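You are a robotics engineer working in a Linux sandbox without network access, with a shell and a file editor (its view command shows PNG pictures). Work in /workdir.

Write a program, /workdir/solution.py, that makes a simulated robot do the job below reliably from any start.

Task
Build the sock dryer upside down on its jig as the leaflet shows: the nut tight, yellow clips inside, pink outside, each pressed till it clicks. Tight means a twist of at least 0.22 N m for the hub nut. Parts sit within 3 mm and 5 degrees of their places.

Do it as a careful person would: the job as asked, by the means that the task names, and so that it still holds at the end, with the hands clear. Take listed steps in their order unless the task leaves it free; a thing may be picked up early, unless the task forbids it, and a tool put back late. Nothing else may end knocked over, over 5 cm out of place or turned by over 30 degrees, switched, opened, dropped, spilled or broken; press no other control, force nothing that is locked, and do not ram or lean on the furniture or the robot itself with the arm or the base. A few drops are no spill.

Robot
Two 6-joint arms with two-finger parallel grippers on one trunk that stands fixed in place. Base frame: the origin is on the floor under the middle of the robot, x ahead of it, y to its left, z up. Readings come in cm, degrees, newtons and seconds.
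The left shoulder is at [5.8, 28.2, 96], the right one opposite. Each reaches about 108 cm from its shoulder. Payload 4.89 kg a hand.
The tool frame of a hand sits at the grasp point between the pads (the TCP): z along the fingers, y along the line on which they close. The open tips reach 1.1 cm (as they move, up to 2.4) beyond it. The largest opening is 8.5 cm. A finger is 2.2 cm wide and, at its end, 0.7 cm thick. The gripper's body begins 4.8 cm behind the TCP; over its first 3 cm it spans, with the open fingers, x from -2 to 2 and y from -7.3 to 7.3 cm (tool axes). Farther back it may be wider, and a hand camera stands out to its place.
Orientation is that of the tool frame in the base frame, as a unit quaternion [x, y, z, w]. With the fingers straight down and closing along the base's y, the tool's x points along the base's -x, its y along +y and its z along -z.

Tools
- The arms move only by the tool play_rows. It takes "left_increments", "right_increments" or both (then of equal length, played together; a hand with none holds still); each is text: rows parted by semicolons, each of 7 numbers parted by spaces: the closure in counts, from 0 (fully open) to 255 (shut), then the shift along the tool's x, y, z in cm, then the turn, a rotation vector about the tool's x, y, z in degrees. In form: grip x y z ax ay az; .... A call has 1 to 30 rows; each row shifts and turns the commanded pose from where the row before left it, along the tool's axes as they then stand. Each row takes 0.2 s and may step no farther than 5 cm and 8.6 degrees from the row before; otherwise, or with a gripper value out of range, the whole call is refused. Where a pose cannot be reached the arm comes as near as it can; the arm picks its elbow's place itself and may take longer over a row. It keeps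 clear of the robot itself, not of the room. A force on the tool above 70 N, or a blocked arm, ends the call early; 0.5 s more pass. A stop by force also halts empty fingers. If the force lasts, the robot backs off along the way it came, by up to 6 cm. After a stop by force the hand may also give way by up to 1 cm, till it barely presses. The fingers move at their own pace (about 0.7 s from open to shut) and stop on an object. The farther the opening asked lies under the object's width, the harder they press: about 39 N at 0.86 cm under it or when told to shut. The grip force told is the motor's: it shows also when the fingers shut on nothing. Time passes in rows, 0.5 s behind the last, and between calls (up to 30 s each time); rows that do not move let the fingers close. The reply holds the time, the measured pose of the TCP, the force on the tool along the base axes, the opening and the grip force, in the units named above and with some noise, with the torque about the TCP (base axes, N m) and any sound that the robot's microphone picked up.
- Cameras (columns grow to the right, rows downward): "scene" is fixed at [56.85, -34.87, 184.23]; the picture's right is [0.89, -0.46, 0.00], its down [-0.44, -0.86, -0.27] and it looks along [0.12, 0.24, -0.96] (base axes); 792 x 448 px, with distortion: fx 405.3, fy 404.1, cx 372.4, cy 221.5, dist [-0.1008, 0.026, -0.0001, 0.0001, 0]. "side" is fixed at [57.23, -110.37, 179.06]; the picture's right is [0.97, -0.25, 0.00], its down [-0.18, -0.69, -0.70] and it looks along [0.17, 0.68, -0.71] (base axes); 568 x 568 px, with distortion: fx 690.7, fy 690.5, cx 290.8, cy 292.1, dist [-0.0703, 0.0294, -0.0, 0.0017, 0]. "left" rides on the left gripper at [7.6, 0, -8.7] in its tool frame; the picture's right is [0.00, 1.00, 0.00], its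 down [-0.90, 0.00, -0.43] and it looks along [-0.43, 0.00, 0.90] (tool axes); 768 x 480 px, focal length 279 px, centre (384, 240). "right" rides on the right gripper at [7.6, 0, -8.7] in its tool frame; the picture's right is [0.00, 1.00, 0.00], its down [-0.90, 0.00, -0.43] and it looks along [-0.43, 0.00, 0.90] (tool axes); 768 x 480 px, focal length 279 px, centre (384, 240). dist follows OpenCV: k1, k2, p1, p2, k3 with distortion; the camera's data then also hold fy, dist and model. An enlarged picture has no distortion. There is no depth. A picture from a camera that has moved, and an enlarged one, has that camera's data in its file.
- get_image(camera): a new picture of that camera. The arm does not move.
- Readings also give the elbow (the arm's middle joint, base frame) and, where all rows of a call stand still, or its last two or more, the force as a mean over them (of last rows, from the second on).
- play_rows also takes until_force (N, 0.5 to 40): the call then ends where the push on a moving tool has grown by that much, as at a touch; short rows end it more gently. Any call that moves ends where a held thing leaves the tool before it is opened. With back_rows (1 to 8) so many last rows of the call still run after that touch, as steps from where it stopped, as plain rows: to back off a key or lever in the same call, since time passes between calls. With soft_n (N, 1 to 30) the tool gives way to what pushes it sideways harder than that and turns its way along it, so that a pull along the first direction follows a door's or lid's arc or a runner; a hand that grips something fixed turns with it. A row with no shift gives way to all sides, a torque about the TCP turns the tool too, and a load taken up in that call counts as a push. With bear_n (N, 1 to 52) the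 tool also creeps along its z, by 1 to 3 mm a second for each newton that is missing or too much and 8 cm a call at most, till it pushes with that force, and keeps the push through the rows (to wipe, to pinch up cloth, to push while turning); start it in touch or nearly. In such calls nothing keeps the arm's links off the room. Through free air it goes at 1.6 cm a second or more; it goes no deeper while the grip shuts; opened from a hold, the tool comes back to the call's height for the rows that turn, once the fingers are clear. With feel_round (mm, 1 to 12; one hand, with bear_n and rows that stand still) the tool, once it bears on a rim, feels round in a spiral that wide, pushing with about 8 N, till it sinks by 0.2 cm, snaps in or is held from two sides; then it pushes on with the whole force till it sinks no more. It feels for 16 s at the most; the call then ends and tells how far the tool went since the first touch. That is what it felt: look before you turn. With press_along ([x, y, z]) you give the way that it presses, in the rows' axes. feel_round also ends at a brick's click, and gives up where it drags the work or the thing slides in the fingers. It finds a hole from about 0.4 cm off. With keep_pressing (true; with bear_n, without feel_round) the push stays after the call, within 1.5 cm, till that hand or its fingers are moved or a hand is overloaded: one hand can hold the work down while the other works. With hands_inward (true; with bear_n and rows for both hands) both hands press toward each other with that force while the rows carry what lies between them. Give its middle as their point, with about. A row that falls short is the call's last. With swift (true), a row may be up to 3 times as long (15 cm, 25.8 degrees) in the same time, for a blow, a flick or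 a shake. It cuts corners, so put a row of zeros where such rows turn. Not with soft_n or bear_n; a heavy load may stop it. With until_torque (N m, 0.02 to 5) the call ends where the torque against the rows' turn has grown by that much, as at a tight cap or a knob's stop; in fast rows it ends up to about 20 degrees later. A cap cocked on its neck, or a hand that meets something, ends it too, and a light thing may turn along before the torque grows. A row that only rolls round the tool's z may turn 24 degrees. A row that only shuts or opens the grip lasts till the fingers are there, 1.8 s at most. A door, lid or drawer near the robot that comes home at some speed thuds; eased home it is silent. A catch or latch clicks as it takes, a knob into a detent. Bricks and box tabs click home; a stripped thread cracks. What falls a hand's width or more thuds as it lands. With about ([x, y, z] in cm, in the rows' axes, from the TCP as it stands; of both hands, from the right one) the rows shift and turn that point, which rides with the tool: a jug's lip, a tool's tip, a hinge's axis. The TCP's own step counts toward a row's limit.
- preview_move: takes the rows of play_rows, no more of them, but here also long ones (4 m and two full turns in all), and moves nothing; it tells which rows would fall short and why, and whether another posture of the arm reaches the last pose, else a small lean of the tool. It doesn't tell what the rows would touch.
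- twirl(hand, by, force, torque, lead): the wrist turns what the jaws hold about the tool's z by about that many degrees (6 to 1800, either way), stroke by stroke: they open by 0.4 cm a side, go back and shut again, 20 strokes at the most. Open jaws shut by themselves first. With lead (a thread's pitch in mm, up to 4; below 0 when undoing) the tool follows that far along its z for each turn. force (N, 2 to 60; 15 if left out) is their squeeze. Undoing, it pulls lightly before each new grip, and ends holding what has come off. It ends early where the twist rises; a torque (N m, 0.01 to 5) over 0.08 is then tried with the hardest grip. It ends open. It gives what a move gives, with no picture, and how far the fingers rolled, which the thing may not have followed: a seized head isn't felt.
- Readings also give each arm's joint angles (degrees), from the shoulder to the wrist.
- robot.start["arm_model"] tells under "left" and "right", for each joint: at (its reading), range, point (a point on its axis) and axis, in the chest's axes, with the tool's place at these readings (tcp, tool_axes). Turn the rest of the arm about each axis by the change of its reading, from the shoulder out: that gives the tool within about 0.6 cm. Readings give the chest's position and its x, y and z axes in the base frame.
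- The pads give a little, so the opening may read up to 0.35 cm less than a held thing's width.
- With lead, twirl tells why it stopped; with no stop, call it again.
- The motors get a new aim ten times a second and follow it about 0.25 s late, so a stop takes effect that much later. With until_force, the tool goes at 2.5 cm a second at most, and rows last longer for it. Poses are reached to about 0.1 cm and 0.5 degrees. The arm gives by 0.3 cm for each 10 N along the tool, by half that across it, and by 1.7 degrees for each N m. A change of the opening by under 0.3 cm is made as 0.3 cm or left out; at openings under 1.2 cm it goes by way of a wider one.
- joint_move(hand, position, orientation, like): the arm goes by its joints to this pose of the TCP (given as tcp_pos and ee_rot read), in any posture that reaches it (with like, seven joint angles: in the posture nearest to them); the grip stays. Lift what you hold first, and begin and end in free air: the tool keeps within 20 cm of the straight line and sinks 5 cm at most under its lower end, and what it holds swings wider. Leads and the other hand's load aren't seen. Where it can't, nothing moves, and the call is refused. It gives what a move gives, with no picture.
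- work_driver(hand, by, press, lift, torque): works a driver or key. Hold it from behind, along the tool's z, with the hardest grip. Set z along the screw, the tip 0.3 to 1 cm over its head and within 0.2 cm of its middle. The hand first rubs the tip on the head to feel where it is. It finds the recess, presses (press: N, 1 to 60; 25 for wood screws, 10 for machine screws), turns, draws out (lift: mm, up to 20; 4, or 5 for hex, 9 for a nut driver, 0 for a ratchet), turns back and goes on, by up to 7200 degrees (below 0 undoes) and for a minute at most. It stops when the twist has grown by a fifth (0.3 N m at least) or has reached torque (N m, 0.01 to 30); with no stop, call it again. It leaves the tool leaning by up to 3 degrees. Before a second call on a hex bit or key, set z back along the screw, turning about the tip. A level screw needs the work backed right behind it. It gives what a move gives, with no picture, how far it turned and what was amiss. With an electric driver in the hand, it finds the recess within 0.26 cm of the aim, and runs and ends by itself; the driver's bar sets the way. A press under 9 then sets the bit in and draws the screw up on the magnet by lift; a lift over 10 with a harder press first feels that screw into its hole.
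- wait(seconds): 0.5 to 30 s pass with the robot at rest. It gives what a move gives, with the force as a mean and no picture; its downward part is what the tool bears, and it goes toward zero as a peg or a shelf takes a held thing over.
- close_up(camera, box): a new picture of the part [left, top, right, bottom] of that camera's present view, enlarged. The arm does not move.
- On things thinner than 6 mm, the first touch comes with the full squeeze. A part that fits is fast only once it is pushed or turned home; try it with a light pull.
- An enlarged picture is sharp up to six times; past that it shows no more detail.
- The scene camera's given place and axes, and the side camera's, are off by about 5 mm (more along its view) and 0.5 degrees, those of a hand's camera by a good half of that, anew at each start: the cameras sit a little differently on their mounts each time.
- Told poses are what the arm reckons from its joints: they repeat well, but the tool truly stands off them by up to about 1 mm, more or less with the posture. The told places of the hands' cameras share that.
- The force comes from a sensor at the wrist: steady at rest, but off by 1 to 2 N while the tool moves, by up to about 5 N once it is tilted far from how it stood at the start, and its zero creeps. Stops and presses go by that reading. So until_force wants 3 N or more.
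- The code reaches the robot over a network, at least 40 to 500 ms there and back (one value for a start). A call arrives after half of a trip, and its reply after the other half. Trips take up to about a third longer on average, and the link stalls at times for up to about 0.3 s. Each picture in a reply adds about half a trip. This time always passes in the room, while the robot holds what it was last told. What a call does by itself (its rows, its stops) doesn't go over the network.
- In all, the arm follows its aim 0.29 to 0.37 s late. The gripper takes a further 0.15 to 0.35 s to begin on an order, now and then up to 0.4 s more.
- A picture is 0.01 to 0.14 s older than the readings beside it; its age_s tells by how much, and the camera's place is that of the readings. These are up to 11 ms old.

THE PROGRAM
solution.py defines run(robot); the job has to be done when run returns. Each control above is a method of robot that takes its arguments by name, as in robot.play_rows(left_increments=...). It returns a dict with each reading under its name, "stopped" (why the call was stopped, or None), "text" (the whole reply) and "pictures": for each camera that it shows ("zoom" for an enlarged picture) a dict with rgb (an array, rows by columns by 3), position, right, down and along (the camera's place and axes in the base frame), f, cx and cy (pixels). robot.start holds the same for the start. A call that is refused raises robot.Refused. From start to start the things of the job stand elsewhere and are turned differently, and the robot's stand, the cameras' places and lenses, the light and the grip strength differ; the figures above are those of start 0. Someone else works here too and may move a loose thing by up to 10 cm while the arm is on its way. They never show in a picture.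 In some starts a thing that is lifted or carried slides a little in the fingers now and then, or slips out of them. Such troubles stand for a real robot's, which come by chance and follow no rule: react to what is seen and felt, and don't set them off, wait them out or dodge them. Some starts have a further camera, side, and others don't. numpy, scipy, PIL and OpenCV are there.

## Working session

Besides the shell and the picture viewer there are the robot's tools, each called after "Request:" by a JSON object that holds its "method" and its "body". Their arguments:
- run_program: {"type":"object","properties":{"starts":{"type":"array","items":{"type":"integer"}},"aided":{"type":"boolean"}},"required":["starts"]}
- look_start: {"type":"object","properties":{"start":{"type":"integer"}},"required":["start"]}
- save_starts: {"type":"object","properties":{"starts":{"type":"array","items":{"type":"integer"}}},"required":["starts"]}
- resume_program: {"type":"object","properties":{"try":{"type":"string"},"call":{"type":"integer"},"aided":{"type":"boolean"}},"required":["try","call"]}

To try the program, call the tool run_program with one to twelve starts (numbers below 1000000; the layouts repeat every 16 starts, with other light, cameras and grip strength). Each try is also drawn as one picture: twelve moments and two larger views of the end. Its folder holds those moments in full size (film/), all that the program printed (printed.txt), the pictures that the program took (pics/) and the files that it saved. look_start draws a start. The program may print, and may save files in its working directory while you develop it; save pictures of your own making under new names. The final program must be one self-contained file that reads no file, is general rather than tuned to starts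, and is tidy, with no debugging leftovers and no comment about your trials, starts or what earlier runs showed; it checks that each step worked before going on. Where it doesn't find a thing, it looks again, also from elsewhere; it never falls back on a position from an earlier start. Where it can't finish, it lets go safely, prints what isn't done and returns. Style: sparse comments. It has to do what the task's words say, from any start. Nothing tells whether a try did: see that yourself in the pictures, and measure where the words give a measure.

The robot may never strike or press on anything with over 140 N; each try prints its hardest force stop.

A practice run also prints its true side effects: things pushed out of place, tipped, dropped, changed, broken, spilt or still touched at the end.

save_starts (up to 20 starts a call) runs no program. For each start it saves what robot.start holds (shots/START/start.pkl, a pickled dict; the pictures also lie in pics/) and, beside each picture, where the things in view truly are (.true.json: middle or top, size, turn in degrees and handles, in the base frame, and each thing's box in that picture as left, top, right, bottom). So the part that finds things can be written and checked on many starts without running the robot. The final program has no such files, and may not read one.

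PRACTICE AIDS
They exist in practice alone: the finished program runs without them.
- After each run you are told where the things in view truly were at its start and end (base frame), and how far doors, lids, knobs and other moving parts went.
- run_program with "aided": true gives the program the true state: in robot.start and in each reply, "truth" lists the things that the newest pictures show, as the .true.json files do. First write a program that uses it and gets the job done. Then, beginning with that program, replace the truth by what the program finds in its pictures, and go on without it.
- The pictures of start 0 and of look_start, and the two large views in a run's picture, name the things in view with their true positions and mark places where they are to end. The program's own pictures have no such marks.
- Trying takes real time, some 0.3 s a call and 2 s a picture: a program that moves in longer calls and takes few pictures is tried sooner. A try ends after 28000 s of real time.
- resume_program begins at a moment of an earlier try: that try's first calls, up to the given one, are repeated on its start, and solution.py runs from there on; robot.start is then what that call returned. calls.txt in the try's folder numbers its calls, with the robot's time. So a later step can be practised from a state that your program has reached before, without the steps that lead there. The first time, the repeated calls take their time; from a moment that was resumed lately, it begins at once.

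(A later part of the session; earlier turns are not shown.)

```bash
cd /workdir; cat src/b_search.py src/c_hand.py
```

```text
# ---------------------------------------------------------------- searching the table

WORK_MIDDLE, WORK_HALF = (85.0, 0.0), (42.0, 80.0)


def tint(rgb, name):
    """How much of the named colour each pixel has, from 0 to 1."""
    r, g, b = np.moveaxis(rgb, -1, 0)
    mean = (r + g + b) / 3 + 10
    if name == "white":
        return np.log(np.minimum(np.minimum(r, g), b) + 10)
    amount, low, high = {"teal": (np.minimum(g, b) - r - 0.7 * np.abs(b - g), 0.05, 0.3),
                         "wood": (r - b, 0.12, 0.35),
                         "yellow": (np.minimum(2 * g - r - b, 2 * (r - b)), 0.25, 0.5),
                         "pink": (r + b - 2 * g, 0.25, 0.55)}[name]
    return np.clip((amount / mean - low) / (high - low), 0, 1)


def hexagon(u, v):
    return np.max([np.abs(u * x + v * y) for x, y, _ in map(heading, (0, 60, 120))], 0) - PLATE_HALF


def rectangle(half_u, half_v):
    return lambda u, v: np.maximum(np.abs(u) - half_u, np.abs(v) - half_v)


class Overhead:
    """Pictures redrawn as seen from above, on a level plane at the given height."""

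    CELL = 0.25

    def __init__(self, views, height, middle=WORK_MIDDLE, half=WORK_HALF):
        axes = [np.arange(middle[k] - half[k], middle[k] + half[k], self.CELL) for k in (0, 1)]
        self.points = np.stack(np.meshgrid(*axes, [height], indexing="ij"), -1)[:, :, 0]
        self.seen = np.array([view.shows(view.project(self.points)) & (apply(inv(view.camera), self.points)[..., 2] > 2)
                              for view in views])
        self.rgb = np.array([view.sample(view.project(self.points)) for view in views])

    def amount(self, colour):
        seen = self.seen.sum(0)
        amount = np.sum(tint(self.rgb, colour) * self.seen, 0) / np.maximum(seen, min(2, len(self.seen)))
        if colour == "white" and seen.any():
            amount[seen == 0] = np.median(amount[seen > 0])
        return amount.astype(np.float32)

    def search(self, colour, shape, yaws, least, apart, inner=2.0, gap=0.4, outer=1.0):
        """Places (score, pose) where a shape has more of the colour than its surroundings, the best first.

        `shape` gives the distance outside its outline for coordinates along and across it.
        """
        amount, grid = self.amount(colour), np.arange(-100, 101) * self.CELL
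        x, y = np.meshgrid(grid, grid, indexing="ij")
        scores = []
        for yaw in yaws:
            c, s, _ = heading(yaw)
            outside = shape(c * x + s * y, c * y - s * x)
            rim, ring = (outside > -inner) & (outside < -0.1), (outside > gap) & (outside < gap + outer)
            size = int(np.abs(np.argwhere(ring) - 100).max())
            kernel = (rim / rim.sum() - ring / ring.sum())[100 - size:101 + size, 100 - size:101 + size]
            scores.append(cv2.filter2D(amount, -1, kernel.astype(np.float32), borderType=cv2.BORDER_REPLICATE))
        best, turn, found = np.max(scores, 0), np.argmax(scores, 0), []
        while best.max() > least and len(found) < 30:
            cell = np.unravel_index(np.argmax(best), best.shape)
            place = flat(*self.points[cell][:2], TABLE, yaws[turn[cell]])
            found.append((float(best[cell]), place))
            local = apply(inv(place), self.points)
            best[shape(local[..., 0], local[..., 1]) < apart] = -1
        return found


LEVEL = (1, 1, 0.02, 0.05, 0.05, 5)
COARSE, FINE = (1.2, 0.6, 0.3, 0.15), (0.4, 0.2, 0.1, 0.06)


def fit_pose(views, edges, guess, spread=LEVEL, reaches=FINE, frame=None):
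    """Fits a pose; `edges` is a table, or gives one for a pose in a camera's frame.

    `spread` tells how far the guess may be off along and round the axes of `frame`, or else its own.
    """
    frame = guess if frame is None else frame
    inner = inv(frame) @ guess
    items = [(view, edges(inv(view.camera) @ guess) if callable(edges) else edges,
              lambda x, outer=inv(view.camera) @ frame: outer @ pose(x[:3], x[3:]) @ inner) for view in views]
    fit = Fit(items, np.zeros(6), spread, reaches)
    return frame @ pose(fit.x[:3], fit.x[3:]) @ inner, fit


def rating(kind, place, fit):
    """How well a fit agrees with its pictures. A clip's peg must show its colour."""
    score = np.sum(fit.good) - 1.5 * np.sum(~fit.good)
    if kind in SOCKET_AT:
        score += 15 * max(clip_shows(view, place, kind, (0.1, 0.4)).min() for view, _, _ in fit.items)
    return score


def best_fit(views, kind, guesses, spread, frame_of, rounds=(COARSE, FINE), edges=None):
    """Fits a part from each of some rough guesses, and gives the best pose with its fit."""
    fits = []
    for guess in guesses:
        for reaches in rounds:
            guess, fit = fit_pose(views, edges or part_edges(kind), guess, spread, reaches, frame_of(guess))
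        fits.append((guess, fit))
    return max(fits, key=lambda entry: rating(kind, *entry), default=(None, None))


def arm_outline(local):
    """An arm's outline from any side, with the holes that face the camera."""
    eye = inv(local)[:3, 3] - (ARM_MIDDLE, 0, 0.6)
    above = eye[2] / np.linalg.norm(eye)
    holes = tagged(ARM_EDGES, *(HOLE, BORE) * int(abs(above) > 0.4))
    holes[:, 2] *= above > 0
    return np.vstack([ARM_SOLID.outline(local, TEAL), holes])


def part_edges(kind, without=None):
    def arm(local):
        _, side, height = inv(local)[:3, 3]
        return ARM_EDGES if height > abs(side) else arm_outline(local)

    def clip(local):
        table = CLIP_SOLID.outline(local, YELLOW if kind == "yellow" else PINK)
        return table[table[:, 18] != without]

    return {"arm": arm, "nut": NUT_EDGES}.get(kind, clip)


def search_jig(view):
    found = Overhead([view], TABLE + PLATE_TOP).search("wood", hexagon, range(-30, 30, 3), 0.5, 10)
    return [place for _, place in found]


def search_blocks(view):
    found = Overhead([view], TABLE + BLOCK_TOP).search("wood", rectangle(*BLOCK_HALF), range(0, 180, 6), 0.55, 4, inner=5)
    return [place for _, place in found]


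def search_leaflet(view):
    def foot(u, v):
        return np.maximum(np.where(u > 4, u, -u), np.abs(v) - LEAFLET_HALF)

    found = Overhead([view], TABLE).search("white", foot, range(-45, 46, 3), 0.15, 4, inner=3)
    return [place for _, place in found]


def search_arms(view, height=TABLE, **region):
    plan = Overhead([view], height + 0.9, **region)
    found = plan.search("teal", rectangle(ARM_END - ARM_MIDDLE, ARM_HALF), range(0, 180, 3), 0.5, 0.6, gap=0.5, outer=2.0)
    return [(score, place @ flat(-ARM_MIDDLE, 0, height - TABLE)) for score, place in found]


def search_nuts(view, height=TABLE, **region):
    plan = Overhead([view], height + NUT_FLANGE, **region)
    found = plan.search("white", lambda u, v: np.hypot(u, v) - NUT_RADIUS, [0], 0.2, 3, inner=4, gap=0.7)
    return [(score, raised(place, height - TABLE)) for score, place in found]


def clip_shows(view, place, kind, heights=(2.5, 3.5, 4.5, 5.5)):
    """How much of a clip's colour there is at points along its axis."""
    return tint(view.sample(view.project(apply(place, [(0, 0, z) for z in heights]))), kind)


def is_wrong_side_up(views, place):
    """Whether the collars that ring an arm's sockets on its top face are on the other face than a pose says."""
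    radii, ripples = np.arange(0.55, 1.1, 0.04), {1: [], -1: []}
    for view in views:
        for x in SOCKET_AT.values():
            eye = apply(inv(place), view.camera[:3, 3]) - (x, 0, 0.6)
            face = 1 if eye[2] > 0 else -1
            for way in (0, 180):
                arcs = [[(x, 0, 0.6 + 0.65 * face) + r * heading(way + a) for a in range(-20, 21, 10)] for r in radii]
                uv = view.project(apply(place, arcs))
                if abs(eye[2]) > 0.6 * np.linalg.norm(eye) and view.shows(uv, 2).all():
                    light = np.log(view.sample(uv)[..., 1:].mean((1, 2)) + 5)
                    ripples[face].append(np.ptp(light - np.polyval(np.polyfit(radii, light, 1), radii)))
    face = max(ripples, key=lambda face: len(ripples[face]))
    dbg("collars", face, np.round(ripples[face], 2))
    return len(ripples[face]) > 1 and (np.median(ripples[face]) > 0.04) != (face == 1)


def search_spots(view, kind):
    """Points over the table where something may be such a part, however it lies."""
    if kind == "nut":
        return [place[:3, 3] for _, place in search_nuts(view)[:8]]
    plan = Overhead([view], TABLE + 1.5)
    mask = ndimage.binary_opening(plan.amount(COLOUR[kind]) > 0.5, np.ones((2, 2)))
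    labels, count = ndimage.label(ndimage.binary_closing(mask, iterations=2))
    patches = sorted((plan.points[labels == k + 1] for k in range(count)), key=len, reverse=True)
    return [patch.mean(0) for patch in patches if 1.5 < len(patch) * plan.CELL ** 2 < 45]


def carve(views, kind, near):
    """A frame at the middle of the lump that has the part's colour in all views, with x along it."""
    axes = [near[0] + np.arange(-12, 12, 0.3), near[1] + np.arange(-12, 12, 0.3), TABLE + np.arange(0, 9, 0.3)]
    points = np.stack(np.meshgrid(*axes, indexing="ij"), -1)
    seen, coloured = 0, 0
    for view in views:
        uv = view.project(points)
        seen += view.shows(uv).astype(int)
        coloured += view.shows(uv) & (tint(view.sample(uv), COLOUR[kind]) > 0.4)
    filled = (seen >= 2) & (coloured == seen)
    labels, count = ndimage.label(ndimage.binary_dilation(filled, iterations=2))
    lumps = [lump for lump in (points[filled & (labels == k + 1)] for k in range(count)) if len(lump) >= 40]
    if not lumps:
        return None
    lump = max(lumps, key=lambda lump: len(lump) / (16 + np.sum((lump.mean(0) - near)[:2] ** 2)))
    middle = lump.mean(0)
    along = np.linalg.svd(lump - middle, full_matrices=False)[2][0]
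    middle += along * np.mean(np.percentile((lump - middle) @ along, (1, 99)))
    yaw, slope = np.degrees([np.arctan2(along[1], along[0]), np.arcsin(along[2])])
    return flat(*middle, yaw) @ pose(turn=(0, -slope, 0))


def level_bar(views, kind, near):
    """A frame like that of `carve`, for a part that lies level: where the views agree best on a bar of its colour."""
    shape = rectangle(ARM_END - ARM_MIDDLE if kind == "arm" else CLIP_TOP / 2, ARM_HALF)
    found = [(score, raised(place, height)) for height in np.arange(0.8, 4.5, 0.5) for score, place
             in Overhead(views, TABLE + height, near, (9, 9)).search(COLOUR[kind], shape, range(0, 180, 6), 0.2, 20)]
    return max(found, key=lambda entry: entry[0], default=(0, None))[1]


def ways_to_lie(kind, axis):
    """Poses of an arm or a clip that has its middle at the origin of `axis` and its length along x."""
    ends = [axis, axis @ flat(0, 0, 0, 180)]
    if kind == "arm":
        return [T @ pose(turn=(roll, 0, 0)) @ flat(-ARM_MIDDLE, 0, -0.6) for T in ends for roll in range(0, 360, 45)]
    return [T @ pose(turn=(0, 90, 0)) @ flat(0, 0, -CLIP_TOP / 2, roll) for T in ends for roll in range(0, 180, 30)]


def fit_fallen(views, kind, near, room):
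    """The pose and the fit of a part that lies anyhow near a point. One of the views may mislead."""
    def fit(views, guesses):
        return best_fit(views, kind, guesses, (1, 1, 1, 15, 15, 15), lambda guess: pose(Part(kind, guess).middle()),
                        edges=arm_outline if kind == "arm" else None)

    if kind == "nut":
        return fit(views, [place for height in (0, 1.4, 2.8)
                           for _, place in search_nuts(views[0], TABLE + height, middle=near, half=(8, 8))[:2]])
    more = [] if kind == "arm" else [view.without_shadows() for view in views]
    axes = [carve(views, kind, near), level_bar(views, kind, near)]
    axes += [carve([view for view in views if view is not left_out], kind, near) for left_out in views]
    found = []
    for axis in axes:
        if axis is not None and not any(entry[1].share() > 0.55 for entry in found):
            place, _ = fit(views, ways_to_lie(kind, axis) + ways_to_lie(kind, flat(*axis[:3, 3], yaw_of(axis))))
            entry = fit(views + more, ways_to_lie(kind, place @ inv(ways_to_lie(kind, np.eye(4))[0])))
            if room.admits(Part(kind, entry[0])):
                found.append(entry)
    return max(found, key=lambda entry: rating(kind, *entry), default=(None, None))


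# ---------------------------------------------------------------- the robot

SHOULDER_X, SHOULDER_Y, SHOULDER_Z = 6.0, 42.0, 96.0
ARM_LENGTH, WRIST_SIDE, WRIST_AHEAD, HAND_LENGTH = 81.7, 13.4, 10.0, 24.22
ROLL_LIMIT = 168.0
FINGER_HALF, TIP_THICKNESS = 1.1, 0.7
SHUT, WIDE = 0.0, 8.5
STIFFNESS = np.array([50.0, 50.0, 18.0])  # N for each cm that the tool is held back from its aim


class Trouble(Exception):
    """A step didn't work as it should."""


def finger_reach(opening):
    return np.sqrt(32.6 - (opening / 2 - 0.6) ** 2) - 3.3


def hand_balls(opening):
    """The hand as balls (x, y, z, radius) in the tool frame."""
    inner, tip = opening / 2, finger_reach(opening)
    balls = [(0, 0, z, 4.0) for z in (-8.8, -12, -15, -18, -21)]
    balls += [(8.4, 0, -9.8, 2.2), (5.2, 0, -11, 1.6), (-4, 0, -10, 2.2)]
    for sign in (1, -1):
        balls += [(x, sign * (inner + 0.35), tip - 0.35, 0.35) for x in (-0.75, 0, 0.75)]
        balls += [(x, sign * (inner + 0.65), tip - back, 0.65) for x in (-0.5, 0.5) for back in (1.2, 2.2, 3.2)]
        balls += [(x, sign * (inner + 1.2), tip - 4.7, 1.3) for x in (-0.7, 0.7)]
        balls += [(0, sign * (inner / 2 + 2.8), -4.6, 2.0), (0, sign * 5.2, -7, 2.1)]
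    return np.array(balls, float)


def finger_corners(opening):
    """Corners of the convex pieces of the fingers and the palm, in the tool frame."""
    inner, tip = opening / 2, finger_reach(opening)
    yield [(x, y, z) for x in (-2.2, 2.2) for y in (-7.3, 7.3) for z in (-4.7, -7)]
    for sign in (1, -1):
        yield [(x, sign * (inner + y), tip - back) for x in (-1.2, 1.2)
               for y, back in ((-0.05, -0.1), (0.8, -0.1), (1.4, 0.6), (1.4, 4), (-0.05, 4))]
        yield [(x, sign * y, z) for x in (-2, 2)
               for y, z in ((inner, tip - 4), (inner + 2.5, tip - 4), (7.3, -6), (1, -6))]


def posture(side, T):
    """The reach left over, the last joint's angle and the wrist's points for a tool pose."""
    sign = 1 if side == "left" else -1
    shoulder = np.array([SHOULDER_X, sign * SHOULDER_Y, SHOULDER_Z])
    wrist = T[:3, 3] - HAND_LENGTH * T[:3, 2] - shoulder
    azimuth = np.arctan2(wrist[1], wrist[0]) + sign * np.arcsin(WRIST_SIDE / max(np.hypot(*wrist[:2]), 20))
    across = np.array([-np.sin(azimuth), np.cos(azimuth), 0.0])
    z = T[:3, 2]
    ahead = np.array([-z[2] * across[1], z[2] * across[0], z[0] * across[1] - z[1] * across[0]])
    ahead /= np.linalg.norm(ahead)
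    inner = wrist - WRIST_AHEAD * ahead
    outer = inner + sign * WRIST_SIDE * across
    roll = np.degrees(np.arctan2(T[:3, 1] @ ahead, -T[:3, 0] @ ahead))
    return ARM_LENGTH - np.linalg.norm(outer), roll, np.array([wrist, inner, outer]) + shoulder


def reaches(side, T, spare=0.7):
    left_over, roll, _ = posture(side, T)
    return left_over > spare and abs(roll) < ROLL_LIMIT


def within_reach(side, T, spare=0.3):
    """The pose, drawn toward the shoulder as far as is needed."""
    for _ in range(6):
        left_over, _, points = posture(side, T)
        if left_over >= spare:
            break
        inward = np.array([SHOULDER_X, SHOULDER_Y if side == "left" else -SHOULDER_Y, points[2, 2]]) - points[2]
        T = shifted(T, (spare - left_over + 0.05) * inward / np.linalg.norm(inward))
    return T


def line(side, start, goal, step):
    """Poses along a straight line; the last joint turns the way that its range allows."""
    swing = np.cross(start[:3, 2], goal[:3, 2])
    swing *= np.degrees(np.arccos(np.clip(start[:3, 2] @ goal[:3, 2], -1, 1))) / max(np.linalg.norm(swing), 1e-9)
    roll_from, roll_to = posture(side, start)[1], posture(side, goal)[1]

    def between(share):
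        T = within_reach(side, pose(start[:3, 3] + share * (goal[:3, 3] - start[:3, 3]),
                                    rot(share * swing) @ start[:3, :3]), 0.1)
        missing = roll_from + share * (roll_to - roll_from) - posture(side, T)[1]
        return T @ pose(turn=(0, 0, missing))

    count = max(1, int(np.ceil(distance(start, goal) / step)), int(abs(roll_to - roll_from) / 30))
    while True:
        poses = [between((k + 1) / count) for k in range(count - 1)] + [goal]
        pairs = list(zip([start] + poses, poses))
        turns = [np.linalg.norm(turn_between(a, b)) for a, b in pairs]
        if max(turns) < 8.3 and max(distance(a, b) for a, b in pairs) < 4.9:
            return poses
        if count > 500:
            raise Trouble("no smooth way for the hand")
        count = max(count + 1, int(sum(turns) / 8.3))


class Hand:
    def __init__(self, robot, side):
        self.robot, self.side = robot, side
        self.sign = 1 if side == "left" else -1
        self.rest = tool((40, 38 * self.sign, 104))
        self.opening = WIDE
        self.part = self.held = self.jig = None
        self.correction = np.eye(4)
        self.heard, self.free_force = "", np.zeros(3)
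        self.read(robot.start)
        view = View(robot.start["pictures"][side])
        self.focal, self.centre = view.focal[0], view.centre + 0.5
        self.mounts = [inv(self.pose) @ view.told]

    def read(self, reply):
        self.pose = pose(reply[self.side + "_tcp_pos"],
                         Rotation.from_quat(reply[self.side + "_ee_rot"]).as_matrix())
        self.force = np.array(reply[self.side + "_wrist_force"], float)
        self.torque = np.array(reply[self.side + "_ft_torque"], float)
        self.width = reply[self.side + "_gripper_width"]
        self.stopped, self.text = reply.get("stopped"), reply["text"]
        self.heard += " ".join(line for line in self.text.splitlines() if line.startswith("heard"))

    def wait(self):
        self.read(self.robot.wait(seconds=0.5))

    def play(self, poses, **options):
        """Goes through the poses, one row each. Returns False if the move was stopped."""
        counts = int(round(np.clip(255 * (1 - self.opening / 8.53), 0, 255)))
        rows, last = [], self.pose
        for T in poses:
            step = np.concatenate([apply(inv(last), T[:3, 3]), turn_between(last, T)])
            rows.append(" ".join([str(counts)] + [f"{value:.4f}" for value in step]))
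            last = T
        for first in range(0, len(rows), 30):
            self.read(self.robot.play_rows(**{self.side + "_increments": ";".join(rows[first:first + 30])}, **options))
            if self.stopped:
                return False
        return True

    def move(self, *goals, step=4.0, settle=0, **options):
        poses, last = [], self.pose
        for goal in goals:
            poses += [last] * bool(poses) + line(self.side, last, goal, step)
            last = goal
        return self.play(poses + [last] * settle, **options)

    def rise(self, height, **options):
        return self.move(within_reach(self.side, raised(self.pose, height), 0.1), **options)

    def contact(self):
        """A frame where the pads hold a part, with y along their closing and x level."""
        closing = self.pose[:3, 1]
        level = np.cross(closing, UP) / np.linalg.norm(np.cross(closing, UP))
        return pose(apply(self.pose, (0, 0, finger_reach(self.width) - 0.6)),
                    np.column_stack([level, closing, np.cross(level, closing)]))

    def downward(self):
        return (-self.pose[2, :3]).round(3).tolist()

    def is_at_rest(self):
        return distance(self.pose, self.rest) < 1

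    def is_empty(self):
        return self.width < 0.5

    def push(self):
        """The force on the tool, less what it read in free air."""
        return self.force - self.free_force

    def ease(self):
        """Takes the push off."""
        self.play([shifted(self.pose, 0.9 * self.push() / STIFFNESS)] * 2)

    def set_opening(self, opening):
        self.opening = opening
        self.play([self.pose] * 2)

    def look(self, at=None, size=None):
        """A picture from the hand's camera; with `at`, enlarged to about `size` cm around that point."""
        if size is None:
            picture = self.robot.get_image(camera=self.side)["pictures"][self.side]
        else:
            local = apply(inv(self.pose @ self.mount() @ self.correction), at)
            half = np.clip(0.5 * size * self.focal / local[2] * np.array([1.6, 1.0]), (64, 40), self.centre)
            middle = np.clip(self.centre + self.focal * local[:2] / local[2], half, 2 * self.centre - half)
            box = [int(v) for v in np.concatenate([middle - half, middle + half])]
            picture = self.robot.close_up(camera=self.side, box=box)["pictures"]["zoom"]
        view = View(picture, self.correction)
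        self.mounts.append(inv(self.pose) @ view.told)
        self.pose = view.told @ inv(self.mount())
        for corners in finger_corners(self.width):
            view.hide(apply(self.pose, corners))
        return view

    def mount(self):
        turn = Rotation.from_matrix([T[:3, :3] for T in self.mounts]).mean().as_matrix()
        return pose(np.median([T[:3, 3] for T in self.mounts], 0), turn)
```

```bash
cd /workdir; cat src/d_room.py src/e_world.py src/dev_rec.py
```

```text
# ---------------------------------------------------------------- keeping clear

def box(T, middle, half, radius=0.0):
    """A box in the frame T, grown sideways by a radius."""
    return T @ pose(middle), half, radius


def slab(T, half, top, radius=0.0):
    return box(T, (0, 0, top - 2), (*half, 2), radius)


# Parts lying along x on a level top: a clip on a flat face or on a lever, an arm upright, on a side or on its back.
CLIP_LYING = [flat(0, 0, height) @ pose(turn=(0, pitch, 0)) @ flat(0, 0, 0, roll)
              for height, pitch, rolls in ((CLIP_HALF, 90, (90, -90)), (1.22, 97.3, (0, 180))) for roll in rolls]
ARM_LYING = [flat(0, 0, height) @ pose(turn=(roll, 0, 0)) @ flat(0, 0, -0.6)
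             for height, roll in ((0.6, 0), (0.7, 90), (0.7, -90), (0.8, 180))]


class Part:
    """An arm, the nut or a clip (kind "yellow" or "pink"); `spoke` tells where it is built in."""

    def __init__(self, kind, place):
        self.kind, self.pose, self.spoke, self.fallen = kind, place, None, False

    def middle(self):
        return apply(self.pose, {"arm": (ARM_MIDDLE, 0, 0.7), "nut": (0, 0, 1.2)}.get(self.kind, (0, 0, 3.4)))

    def along(self):
        return self.pose[:3, 0 if self.kind == "arm" else 2]

    def corners(self, margin):
        if self.kind == "arm":
            corners = [(x, y, z) for x in (ARM_START, ARM_END) for y in (-ARM_HALF, ARM_HALF) for z in (0, COLLAR_TOP)]
        elif self.kind == "nut":
            corners = rings((NUT_RADIUS, 0), (NUT_RADIUS, NUT_FLANGE), (KNOB_RADIUS, NUT_TOP))
        else:
            corners = [(i * half, k * CLIP_HALF, z) for half, z in ((0.4, 0), *CLIP_OUTLINE) for i in (1, -1) for k in (1, -1)]
        return (np.array(corners)[:, None] + margin * np.vstack([np.eye(3), -np.eye(3)])).reshape(-1, 3)

    def surface(self):
        """Points along the long edges of an arm or a clip, in the base frame."""
        if self.kind == "arm":
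            sections = [(x, y, z) for x in np.linspace(ARM_START, ARM_END, 30) for y in (-ARM_HALF, ARM_HALF) for z in (0, ARM_TOP)]
        else:
            halves, heights = zip((0.25, 0), (0.6, PEG_LENGTH), *CLIP_OUTLINE)
            sections = [(i * np.interp(z, heights, halves), k * min(CLIP_HALF, 0.25 + z / 2), z)
                        for z in np.linspace(0, CLIP_TOP, 23) for i in (1, -1) for k in (1, -1)]
        return apply(self.pose, sections)

    def resting(self):
        """How the part would best be laid on the table, its middle over the origin."""
        if self.kind == "nut":
            return np.eye(4)
        middle, ways = (ARM_MIDDLE, ARM_LYING) if self.kind == "arm" else (CLIP_TOP / 2, CLIP_LYING)
        return flat(-middle, 0, 0) @ max(ways, key=lambda T: T[2, :3] @ self.pose[2, :3])

    def settle(self):
        """Gives a part that lies on a level top the height and the lean that this means."""
        under = self.pose @ inv(self.resting())
        for top in TABLE + np.array([0, PLATE_TOP, BLOCK_TOP]):
            if lean_of(under) < 3 and abs(under[2, 3] - top) < 0.3:
                self.pose = flat(*under[:2, 3], top, yaw_of(under)) @ self.resting()

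    def boxes(self):
        if self.kind == "arm":
            return [box(self.pose, (ARM_MIDDLE, 0, 0.7), (ARM_END - ARM_MIDDLE, ARM_HALF, 0.7))]
        if self.kind == "nut":
            return [box(self.pose, (0, 0, top / 2), (0, 0, top / 2), radius)
                    for top, radius in ((NUT_FLANGE, NUT_RADIUS), (NUT_TOP, KNOB_RADIUS))]
        return [box(self.pose, (0, 0, 3.9), (0.9, CLIP_HALF, 2.9))]

    def balls(self):
        if self.kind == "arm":
            return np.array([(x, 0, 0.7, 0.75) for x in np.linspace(0, 13, 14)])
        if self.kind == "nut":
            return np.array([(*at, 0.4) for at in rings((2.9, 0.4), count=16) + rings((1.5, 0.4), count=8)])
        return np.array([(0, 0, 0.3, 0.3)] + [(0, 0, z, 0.9) for z in (2, 3.3, 4.6, 5.9)])


def placed(T, balls):
    return np.column_stack([apply(T, balls[:, :3]), balls[:, 3]])


class Room:
    def __init__(self, boxes):
        self.turns = np.array([T[:3, :3] for T, _, _ in boxes])
        self.middles = np.array([T[:3, 3] for T, _, _ in boxes])
        self.halves = np.array([half for _, half, _ in boxes], float)
        self.radii = np.array([radius for _, _, radius in boxes])

    def gap(self, balls):
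        local = (balls[None, :, :3] - self.middles[:, None]) @ self.turns
        x, y, z = np.moveaxis(np.abs(local) - self.halves[:, None], -1, 0)
        side = np.hypot(np.maximum(x, 0), np.maximum(y, 0)) + np.minimum(np.maximum(x, y), 0) - self.radii[:, None]
        away = np.hypot(np.maximum(side, 0), np.maximum(z, 0)) + np.minimum(np.maximum(side, z), 0)
        return float((away - balls[:, 3]).min())

    def admits(self, part):
        """Whether an arm or a clip can be where it seems to be. A peg may be in a hole."""
        points = part.surface()
        body = points[4 * 4:] if part.kind in SOCKET_AT else points
        return points[:, 2].min() > TABLE - 0.4 and self.gap(np.column_stack([body, np.zeros(len(body))])) > -0.6

    def clearance(self, side, T, balls):
        """The gap round a tool pose, for balls in the tool frame and the wrist."""
        wrist = np.column_stack([posture(side, T)[2], np.full(3, 6.5)])
        return self.gap(np.vstack([placed(T, balls), wrist]))

    def route(self, side, start, goal, balls, margin=1.2):
        """Waypoints of a low way that keeps clear."""
        ends = [self.clearance(side, T, balls) for T in (start, goal)]
        level, best = max(start[2, 3], goal[2, 3]), (-np.inf, None)
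        for lift, back in ((0, 0), (1.5, 0), (3, 0), (5, 0), (6.5, 0), (8, 0), (3, 8), (8, 8), (12, 0), (8, 16), (16, 16)):
            tops = [within_reach(side, shifted(T, (-back, 0, level + lift - T[2, 3]))) for T in (start, goal)]
            stops = [start] + [T for T, end in zip(tops, (start, goal)) if distance(T, end) > 0.3] + [goal]
            spare = np.inf
            for a, b in zip(stops, stops[1:]):
                for T in line(side, a, b, 1.2):
                    need = min(margin, *(gap - 0.15 + 0.1 * np.hypot(*(T - end)[:2, 3])
                                         for gap, end in zip(ends, (start, goal))))
                    spare = min(spare, self.clearance(side, T, balls) - need)
            if spare >= 0:
                return stops[1:]
            best = max(best, (spare, stops[1:]), key=lambda entry: entry[0])
        if best[0] < -margin / 2:
            raise Trouble("no clear way for the hand")
        return best[1]


# ---------------------------------------------------------------- grips

HOVER = {"arm": 3.0, "nut": 3.5, "yellow": 4.8, "pink": 4.8}
OPENING = {"arm": 2.4, "nut": 5.2, "yellow": 2.8, "pink": 2.8}
HELD_WIDTH = {"arm": 2 * ARM_HALF, "nut": 2 * KNOB_RADIUS, "yellow": 2 * CLIP_HALF, "pink": 2 * CLIP_HALF}


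def tip_corners(width, opening):
    """The fingertips' outer corners, as far out as they come while they shut from an opening to a width."""
    return [(i * FINGER_HALF, k * (opening / 2 + TIP_THICKNESS), finger_reach(width)) for i in (1, -1) for k in (1, -1)]


def fingertips(kind):
    return tip_corners(HELD_WIDTH[kind], OPENING[kind])


def pinch(x, floor, kind, yaw, tilt, roll=0.0):
    """A grip at x on a part's axis, with the lowest corner of the fingertips at the height `floor`."""
    T = tool((0, 0, 0), yaw, tilt, roll)
    contact = apply(T, (0, 0, finger_reach(HELD_WIDTH[kind]) - 0.6))
    return shifted(T, (x - contact[0], -contact[1], floor - apply(T, fingertips(kind))[:, 2].min()))


def overlap(grip):
    """How much of a clip's length the pads cover."""
    x, _, z = apply(inv(grip), np.outer(np.arange(1.8, CLIP_TOP, 0.05), UP)).T
    return 0.05 * np.sum((np.abs(x) < FINGER_HALF) & (z < finger_reach(2 * CLIP_HALF) - 0.1))


def grips(kind):
    """Tool poses in a part's frame, each with a cost that grows the less plain the grip is."""
    if kind == "arm":
        spots = ((4.0, 0), (9.7, 1), (2.8, 1.5), (6.0, 1), (12.5, 2.5))
        return [(abs(tilt) / 10 + abs(roll) / 2 + extra + (yaw == 180) * 0.8, inv(T) @ pinch(x, 0.15, kind, yaw, tilt, roll))
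                for T in ARM_LYING for x, extra in (spots if 45 > lean_of(T) else spots[:3]) for yaw in (0, 180)
                for tilt in (0, 10, -10, 20, -20, 30, -30, 40, -40) for roll in (0, 6, -6, 12, -12, 18, -18)]
    if kind == "nut":
        return [(tilt / 5, pinch(0, NUT_FLANGE + 0.15, kind, yaw, tilt))
                for yaw in range(0, 360, 15) for tilt in (0, 10, 20, 30, 38, 45)]
    standing = [(abs(tilt - 10) / 8 + (tilt < 0), tool((0, 0, 5.8), yaw, tilt)) for yaw in (0, 180) for tilt in range(-35, 36, 5)]
    lying = [(5 + extra + abs(tilt) / 30 + abs(roll) / 3, inv(T) @ pinch(x, 0.15, kind, yaw, tilt, roll))
             for T in CLIP_LYING for x, extra in ((3.8, 0), (2.8, 0.5), (4.8, 1.5)) for yaw in (0, 180)
             for tilt in (0, 15, -15, 30, -30, 42, 50, 57) for roll in (0, 6, -6, 12, -12)]
    return standing + [(cost + 2 * max(0.0, 1.3 - overlap(grip)), grip) for cost, grip in lying if overlap(grip) > 0.6]


def tight_pinches(part):
    """Tool poses with openings, the plainest first, that can lift an arm or a clip however it lies."""
    surface, middle, along = part.surface(), part.middle(), part.along()
    level = along if abs(along[2]) < 0.7 else part.pose[:3, 0]
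    spots = np.arange(-6, 6.1, 1.5) if part.kind == "arm" else np.arange(-2.1, 2.9, 0.7)
    ways = [(spot, skew) for spot in spots for skew in range(-36, 37, 12)] + [(0, skew) for skew in (80, 90, 100)]
    options = [(abs(spot) / 2 + min(abs(skew), 36) / 12 + abs(tilt) / 30 + abs(roll) / 10, spot, skew + flip, tilt, roll)
               for spot, skew in ways for flip in (0, 180) for tilt in range(-45, 46, 15) for roll in (0, 9, -9, 18, -18)]
    for _, spot, skew, tilt, roll in sorted(options):
        T = tool(middle + spot * along, np.degrees(np.arctan2(level[1], level[0])) + skew, tilt, roll)
        x, y, z = apply(inv(T), surface).T
        y = y[(np.abs(x) < FINGER_HALF + 0.3) & (z < 1.5)]
        width = np.ptp(y)
        if width < 2.45:
            T = T @ flat(0, (y.max() + y.min()) / 2, 0.3 - finger_reach(width))
            lowest = apply(T, tip_corners(width, width + 0.7))[:, 2].min()
            yield raised(T, (middle + spot * along)[2] - 0.42 - lowest), width + 0.7


def fingertip_presses(part):
    """Tool poses, the plainest first, with the shut fingertips on top of an arm or a clip."""
    surface = part.surface()
    options = [(abs(spot - 0.5) + (abs(tilt) + abs(roll)) / 15, spot, yaw, tilt, roll) for spot in (0.5, 1.7, -0.8)
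               for yaw in range(0, 360, 30) for tilt in (0, 15, -15, 30, -30) for roll in (0, 15, -15, 30, -30)]
    for _, spot, yaw, tilt, roll in sorted(options):
        top = part.middle() + spot * part.along()
        top[2] = surface[np.linalg.norm((surface - top)[:, :2], axis=1) < 1.3, 2].max()
        T = tool((0, 0, 0), yaw, tilt, roll)
        corners = apply(T, tip_corners(SHUT, SHUT))
        yield shifted(T, top - corners[corners[:, 2] < corners[:, 2].min() + 0.05].mean(0))


def firm(kind, grip):
    """Whether a grip will do for turning the nut or pressing a clip home."""
    if kind in SOCKET_AT:
        return abs(grip[1, 1]) > 0.99 and grip[2, 2] < -0.77 and grip[2, 3] > 5
    return kind == "arm" or grip[2, 2] < -0.995


GRIPS = {kind: sorted(grips(kind), key=lambda entry: entry[0]) for kind in OPENING}


# ---------------------------------------------------------------- what lies where, and plans

class World:
    def __init__(self):
        self.jig = self.leaflet = None
        self.blocks, self.parts = [], []

    def of_kind(self, kind):
        return [part for part in self.parts if part.kind == kind]

    def loose(self, kind):
        return [part for part in self.parts if part.kind == kind and part.spoke is None]

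    def built(self, kind):
        return {part.spoke: part for part in self.parts if part.kind == kind and part.spoke is not None}

    def room(self, without=None):
        """The table counts as a little lower than it is, as fingertips must come close to it."""
        boxes = [slab(self.jig, (60, 120), -0.85),
                 slab(self.jig, (0, 0), HUB_TOP, HUB_RADIUS), slab(self.jig, (0, 0), STUD_TOP, STUD_RADIUS),
                 slab(self.jig @ flat(6.7, 0, 0), (0.4, 1.2), 1.9), slab(self.jig @ flat(6, 0, 0), (2.5, HOOK_WIRE), 1.5)]
        boxes += [slab(self.jig @ flat(HOOK_MIDDLE, 0, 0, yaw) @ flat(HOOK_RADIUS, 0, 0), (HOOK_WIRE, 0.8), 1.5)
                  for yaw in range(-160, 100, 32)]
        for spoke in SPOKES[:3]:
            boxes += [slab(self.jig @ flat(0, 0, 0, spoke - 30), (PLATE_HALF, PLATE_HALF / np.sqrt(3)), PLATE_TOP),
                      slab(self.jig @ flat(0, 0, 0, spoke), (16.2, 0.68), RIB_TOP)]
        boxes += [slab(block, BLOCK_HALF, BLOCK_TOP) for block in self.blocks]
        if self.leaflet is not None:
            boxes += [box(self.leaflet @ pose(turn=(0, LEAFLET_LEAN, 0)), (4, 0, LEAFLET_LENGTH / 2),
                          (4, LEAFLET_HALF, LEAFLET_LENGTH / 2 + 0.5), 0.6)]
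        return Room(boxes + [piece for part in self.parts if part is not without for piece in part.boxes()])

    def seats(self, kind, jig, spoke):
        """The poses in which a part is in its place."""
        if kind == "arm":
            return [jig @ flat(0, 0, 0, spoke) @ flat(PIN_CIRCLE, 0, RIB_TOP)]
        if kind == "nut":
            return [jig @ flat(0, 0, RIB_TOP + ARM_TOP, yaw) for yaw in range(0, 360, 30)]
        arm = jig @ inv(self.jig) @ self.built("arm")[spoke].pose
        return [arm @ flat(SOCKET_AT[kind], 0, COLLAR_TOP - PEG_LENGTH, yaw) for yaw in (0, 180)]

    def meetings(self, part, sign):
        """Poses in which a hand can hold out an arm so that the other hand gets it a quarter turn nearer to upright."""
        places = [self.jig @ pose((-8, 0, 7), (-45 * sign, 0, 0)) @ flat(0, 0, -0.7, yaw) @ part.resting() for yaw in (0, 180)]
        return [place for place in places if place[:3, 2] @ (0, -sign, 1) > -0.7]

    def holes(self):
        return [block @ flat(x, y, BLOCK_TOP - PEG_LENGTH) for block in self.blocks for x, y in BLOCK_HOLES]

    def free_holes(self, part):
        """Holes and sockets in which a clip can stand for a new grip."""
        places = [hole @ flat(0, 0, 0, yaw) for hole in self.holes() for yaw in range(0, 360, 45 if part.fallen else 180)]
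        if not part.fallen:
            places += [seat for spoke in self.built("arm") for seat in self.seats(part.kind, self.jig, spoke)]
        room = self.room(without=part)
        return [place for place in places if room.gap(placed(place, part.balls()[1:]) + (0, 0, 0.8, 0)) > 0.5]

    def free_table(self, part, resting):
        """Places on the table where a part can be put down with room round it."""
        room, found = self.room(without=part), []
        for x in np.arange(-14, 8, 3.5):
            for y in np.arange(-49, 50, 3.5):
                for yaw in range(0, 360, 90):
                    place = self.jig @ flat(x, y, 0, yaw) @ resting
                    balls = placed(place, part.balls())
                    if apply(inv(self.jig), balls[:, :3])[:, 0].min() > -18 and room.gap(balls + (0, 0, 2.1, 2.0)) > 0.4:
                        found.append(place)
        return found


def awkwardness(room, side, T, kind):
    """The cost of gripping or letting go at a tool pose; endless where that can't be done."""
    if T[2, 2] > -0.45 or not reaches(side, T) or not reaches(side, raised(T, HOVER[kind]), 0.3):
        return np.inf
    if apply(T, fingertips(kind))[:, 2].min() < TABLE + 0.05:
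        return np.inf
    gap = room.clearance(side, T, hand_balls(OPENING[kind]))
    return np.inf if gap < 0.15 else 6 * max(0.0, 0.7 - gap) + max(0.0, 1.5 - gap) / 2


def goal_costs(room, side, kind, grip, goals):
    """What each of the goals (pairs of a pose and a spoke, or None for a stand) costs with a grip."""
    for place, spoke in goals:
        yield awkwardness(room, side, place @ grip, kind) if spoke is None or firm(kind, grip) else np.inf


def best_goal(room, side, part, grip, goals):
    costs = [cost + distance(place @ grip, part.pose @ grip) / 15
             for cost, (place, _) in zip(goal_costs(room, side, part.kind, grip, goals), goals)]
    return (min(costs), goals[int(np.argmin(costs))]) if goals else (np.inf, None)


def best_grip(room, side, part, goals, limit=np.inf):
    """The cost, the grip and the goal for moving a part in one go."""
    best = (limit, None, None)
    for cost, grip in GRIPS[part.kind]:
        if cost >= best[0] or cost >= 5 and part.kind in SOCKET_AT and not part.fallen:
            break
        cost += awkwardness(room, side, part.pose @ grip, part.kind)
        if cost < best[0]:
            more, goal = best_goal(room, side, part, grip, goals)
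            if cost + more < best[0]:
                best = (cost + more, grip, goal)
    return best


def stepping_stones(room, part, places, goals):
    """Those of the places from which a hand can take a part on to one of its goals, which are given by side."""
    usable = [(side, grip) for side in goals for cost, grip in GRIPS[part.kind] if (cost <= 3 or part.kind in SOCKET_AT)
              and any(more < 4.5 for more in goal_costs(room, side, part.kind, grip, goals[side]))]
    found = []
    for place in sorted(places, key=lambda place: distance(place, part.pose)):
        if len(found) < 40 and any(awkwardness(room, side, place @ grip, part.kind) < 4.5 for side, grip in usable):
            found.append((place, None))
    return found


def ways_out(room, side, part):
    """Level steps by which a part can slide to where the fingers have room round it, the best first."""
    surface = part.surface() + 0.3 * UP
    pinches = list(itertools.islice(tight_pinches(part), 24))

    def gap(step):
        return room.gap(np.column_stack([surface + step, np.zeros(len(surface))]))

    def worth(step):
        spare = max((room.clearance(side, shifted(T, step), hand_balls(opening + 1)) for T, opening in pinches), default=0)
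        return min(spare, 0.4) - 0.04 * np.linalg.norm(step)

    steps = [length * heading(yaw) for length in (1.5, 2.5, 4) for yaw in range(0, 360, 15)]
    steps = [step for step in steps if min(gap(share * step) for share in (0.25, 0.5, 0.75, 1)) > min(0.0, gap(0)) - 0.1]
    return sorted(steps, key=worth, reverse=True)

import pickle, time, traceback
np.set_printoptions(suppress=True, linewidth=200, precision=3)
_log = open('log.txt', 'w')
def dbg(*a):
    _log.write(' '.join(str(round(float(v), 3)) if isinstance(v, (float, np.floating)) else str(v) for v in a) + '\n'); _log.flush()
class Rec:
    def __init__(s, robot):
        s._r = robot; s.start = robot.start; s.Refused = robot.Refused; s.log = []; s.n = 0
    def __getattr__(s, n):
        f = getattr(s._r, n)
        def g(**k):
            r = f(**k); s.n += 1
            s.log.append((n, k, {a: b for a, b in r.items()}))
            if 'truth' in r: s.truth = r['truth']
            extra = [l for l in r['text'].split('\n') if not l.startswith(('left_', 'right_', 'chest', 't: ', 'taken', 'truth')) and 'joints allow' not in l and 'times; it has' not in l]
            h = 'left' if 'left_increments' in k or k.get('hand') == 'left' else 'right'
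            if 't' in r:
                dbg('   #%d' % s.n, n[:5], h[0], 't', r['t'], r[h + '_tcp_pos'], 'F', r[h + '_wrist_force'], 'M', r[h + '_ft_torque'], 'w', r[h + '_gripper_width'], r[h + '_grasp_force'], {a: b for a, b in k.items() if 'incr' not in a and a != 'hand'} or '', extra or '')
            else: dbg('   #%d' % s.n, n, k.get('camera'))
            return r
        return g
    def save(s): pickle.dump((s.start, s.log), open('log.pkl', 'wb'))
def truth_of(robot, kind, T):
    tr = getattr(robot, '__dict__', {}).get('truth')
    if not tr: return ''
    things = tr['things'] if isinstance(tr, dict) else tr
    mid = Part(kind, T).middle()
    c = [x for x in things if kind in x['name']]
    if not c: return 'T:none'
    x = min(c, key=lambda x: np.linalg.norm(mid - x['centre']))
    return 'T:est-true %s yaw %.1f tilt %.1f/%s' % ((mid - x['centre']).round(2), wrap(2 * (yaw_of(T) - x['yaw'])) / 2, lean_of(T), x['tilt'])
def checkpoint(job):
    import copy
    r = job.robot; job.robot = None
    for h in job.hands: h.robot = None
    d = {k: v for k, v in job.__dict__.items() if k not in ('hands', 'parts', 'overview')}
    d['parts'] = [dict(p.__dict__) for p in job.parts]
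    d['hands'] = [{**h.__dict__, 'part': job.parts.index(h.part) if h.part else None} for h in job.hands]
    pickle.dump(d, open('state_%d.pkl' % r.n, 'wb'))
    job.robot = r
    for h in job.hands: h.robot = r
    dbg('checkpoint', r.n)
def restore(robot, blob):
    import base64
    d = pickle.loads(base64.b64decode(blob)); job = Job.__new__(Job); job.last_seen = {}; job.overview = None; job.__dict__.update(d); job.doubts = []; job.swings = []; job.tried = []; job.puzzles = 0; job.fumbled = False; job.straight_with = d.get("straight_with", 0); job.robot = robot
    job.parts = []
    for x in d['parts']:
        p = Part.__new__(Part); p.fallen = False; p.__dict__.update(x); job.parts.append(p)
    job.hands = []
    for x in d['hands']:
        h = Hand.__new__(Hand); h.__dict__.update(x); h.robot = robot; h.part = None if x['part'] is None else job.parts[x['part']]; job.hands.append(h)
    for h in job.hands: h.read(robot.start)
    job.overview = View(robot.get_image(camera='scene')['pictures']['scene']); job.overview.camera = job.scene_shift @ job.overview.told
    return job
def run(robot):
    robot = Rec(robot)
    try: main(robot)
    except SystemExit: print('exit')
    except Exception: dbg(traceback.format_exc()); print(traceback.format_exc()[-300:])
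    robot.save()
```

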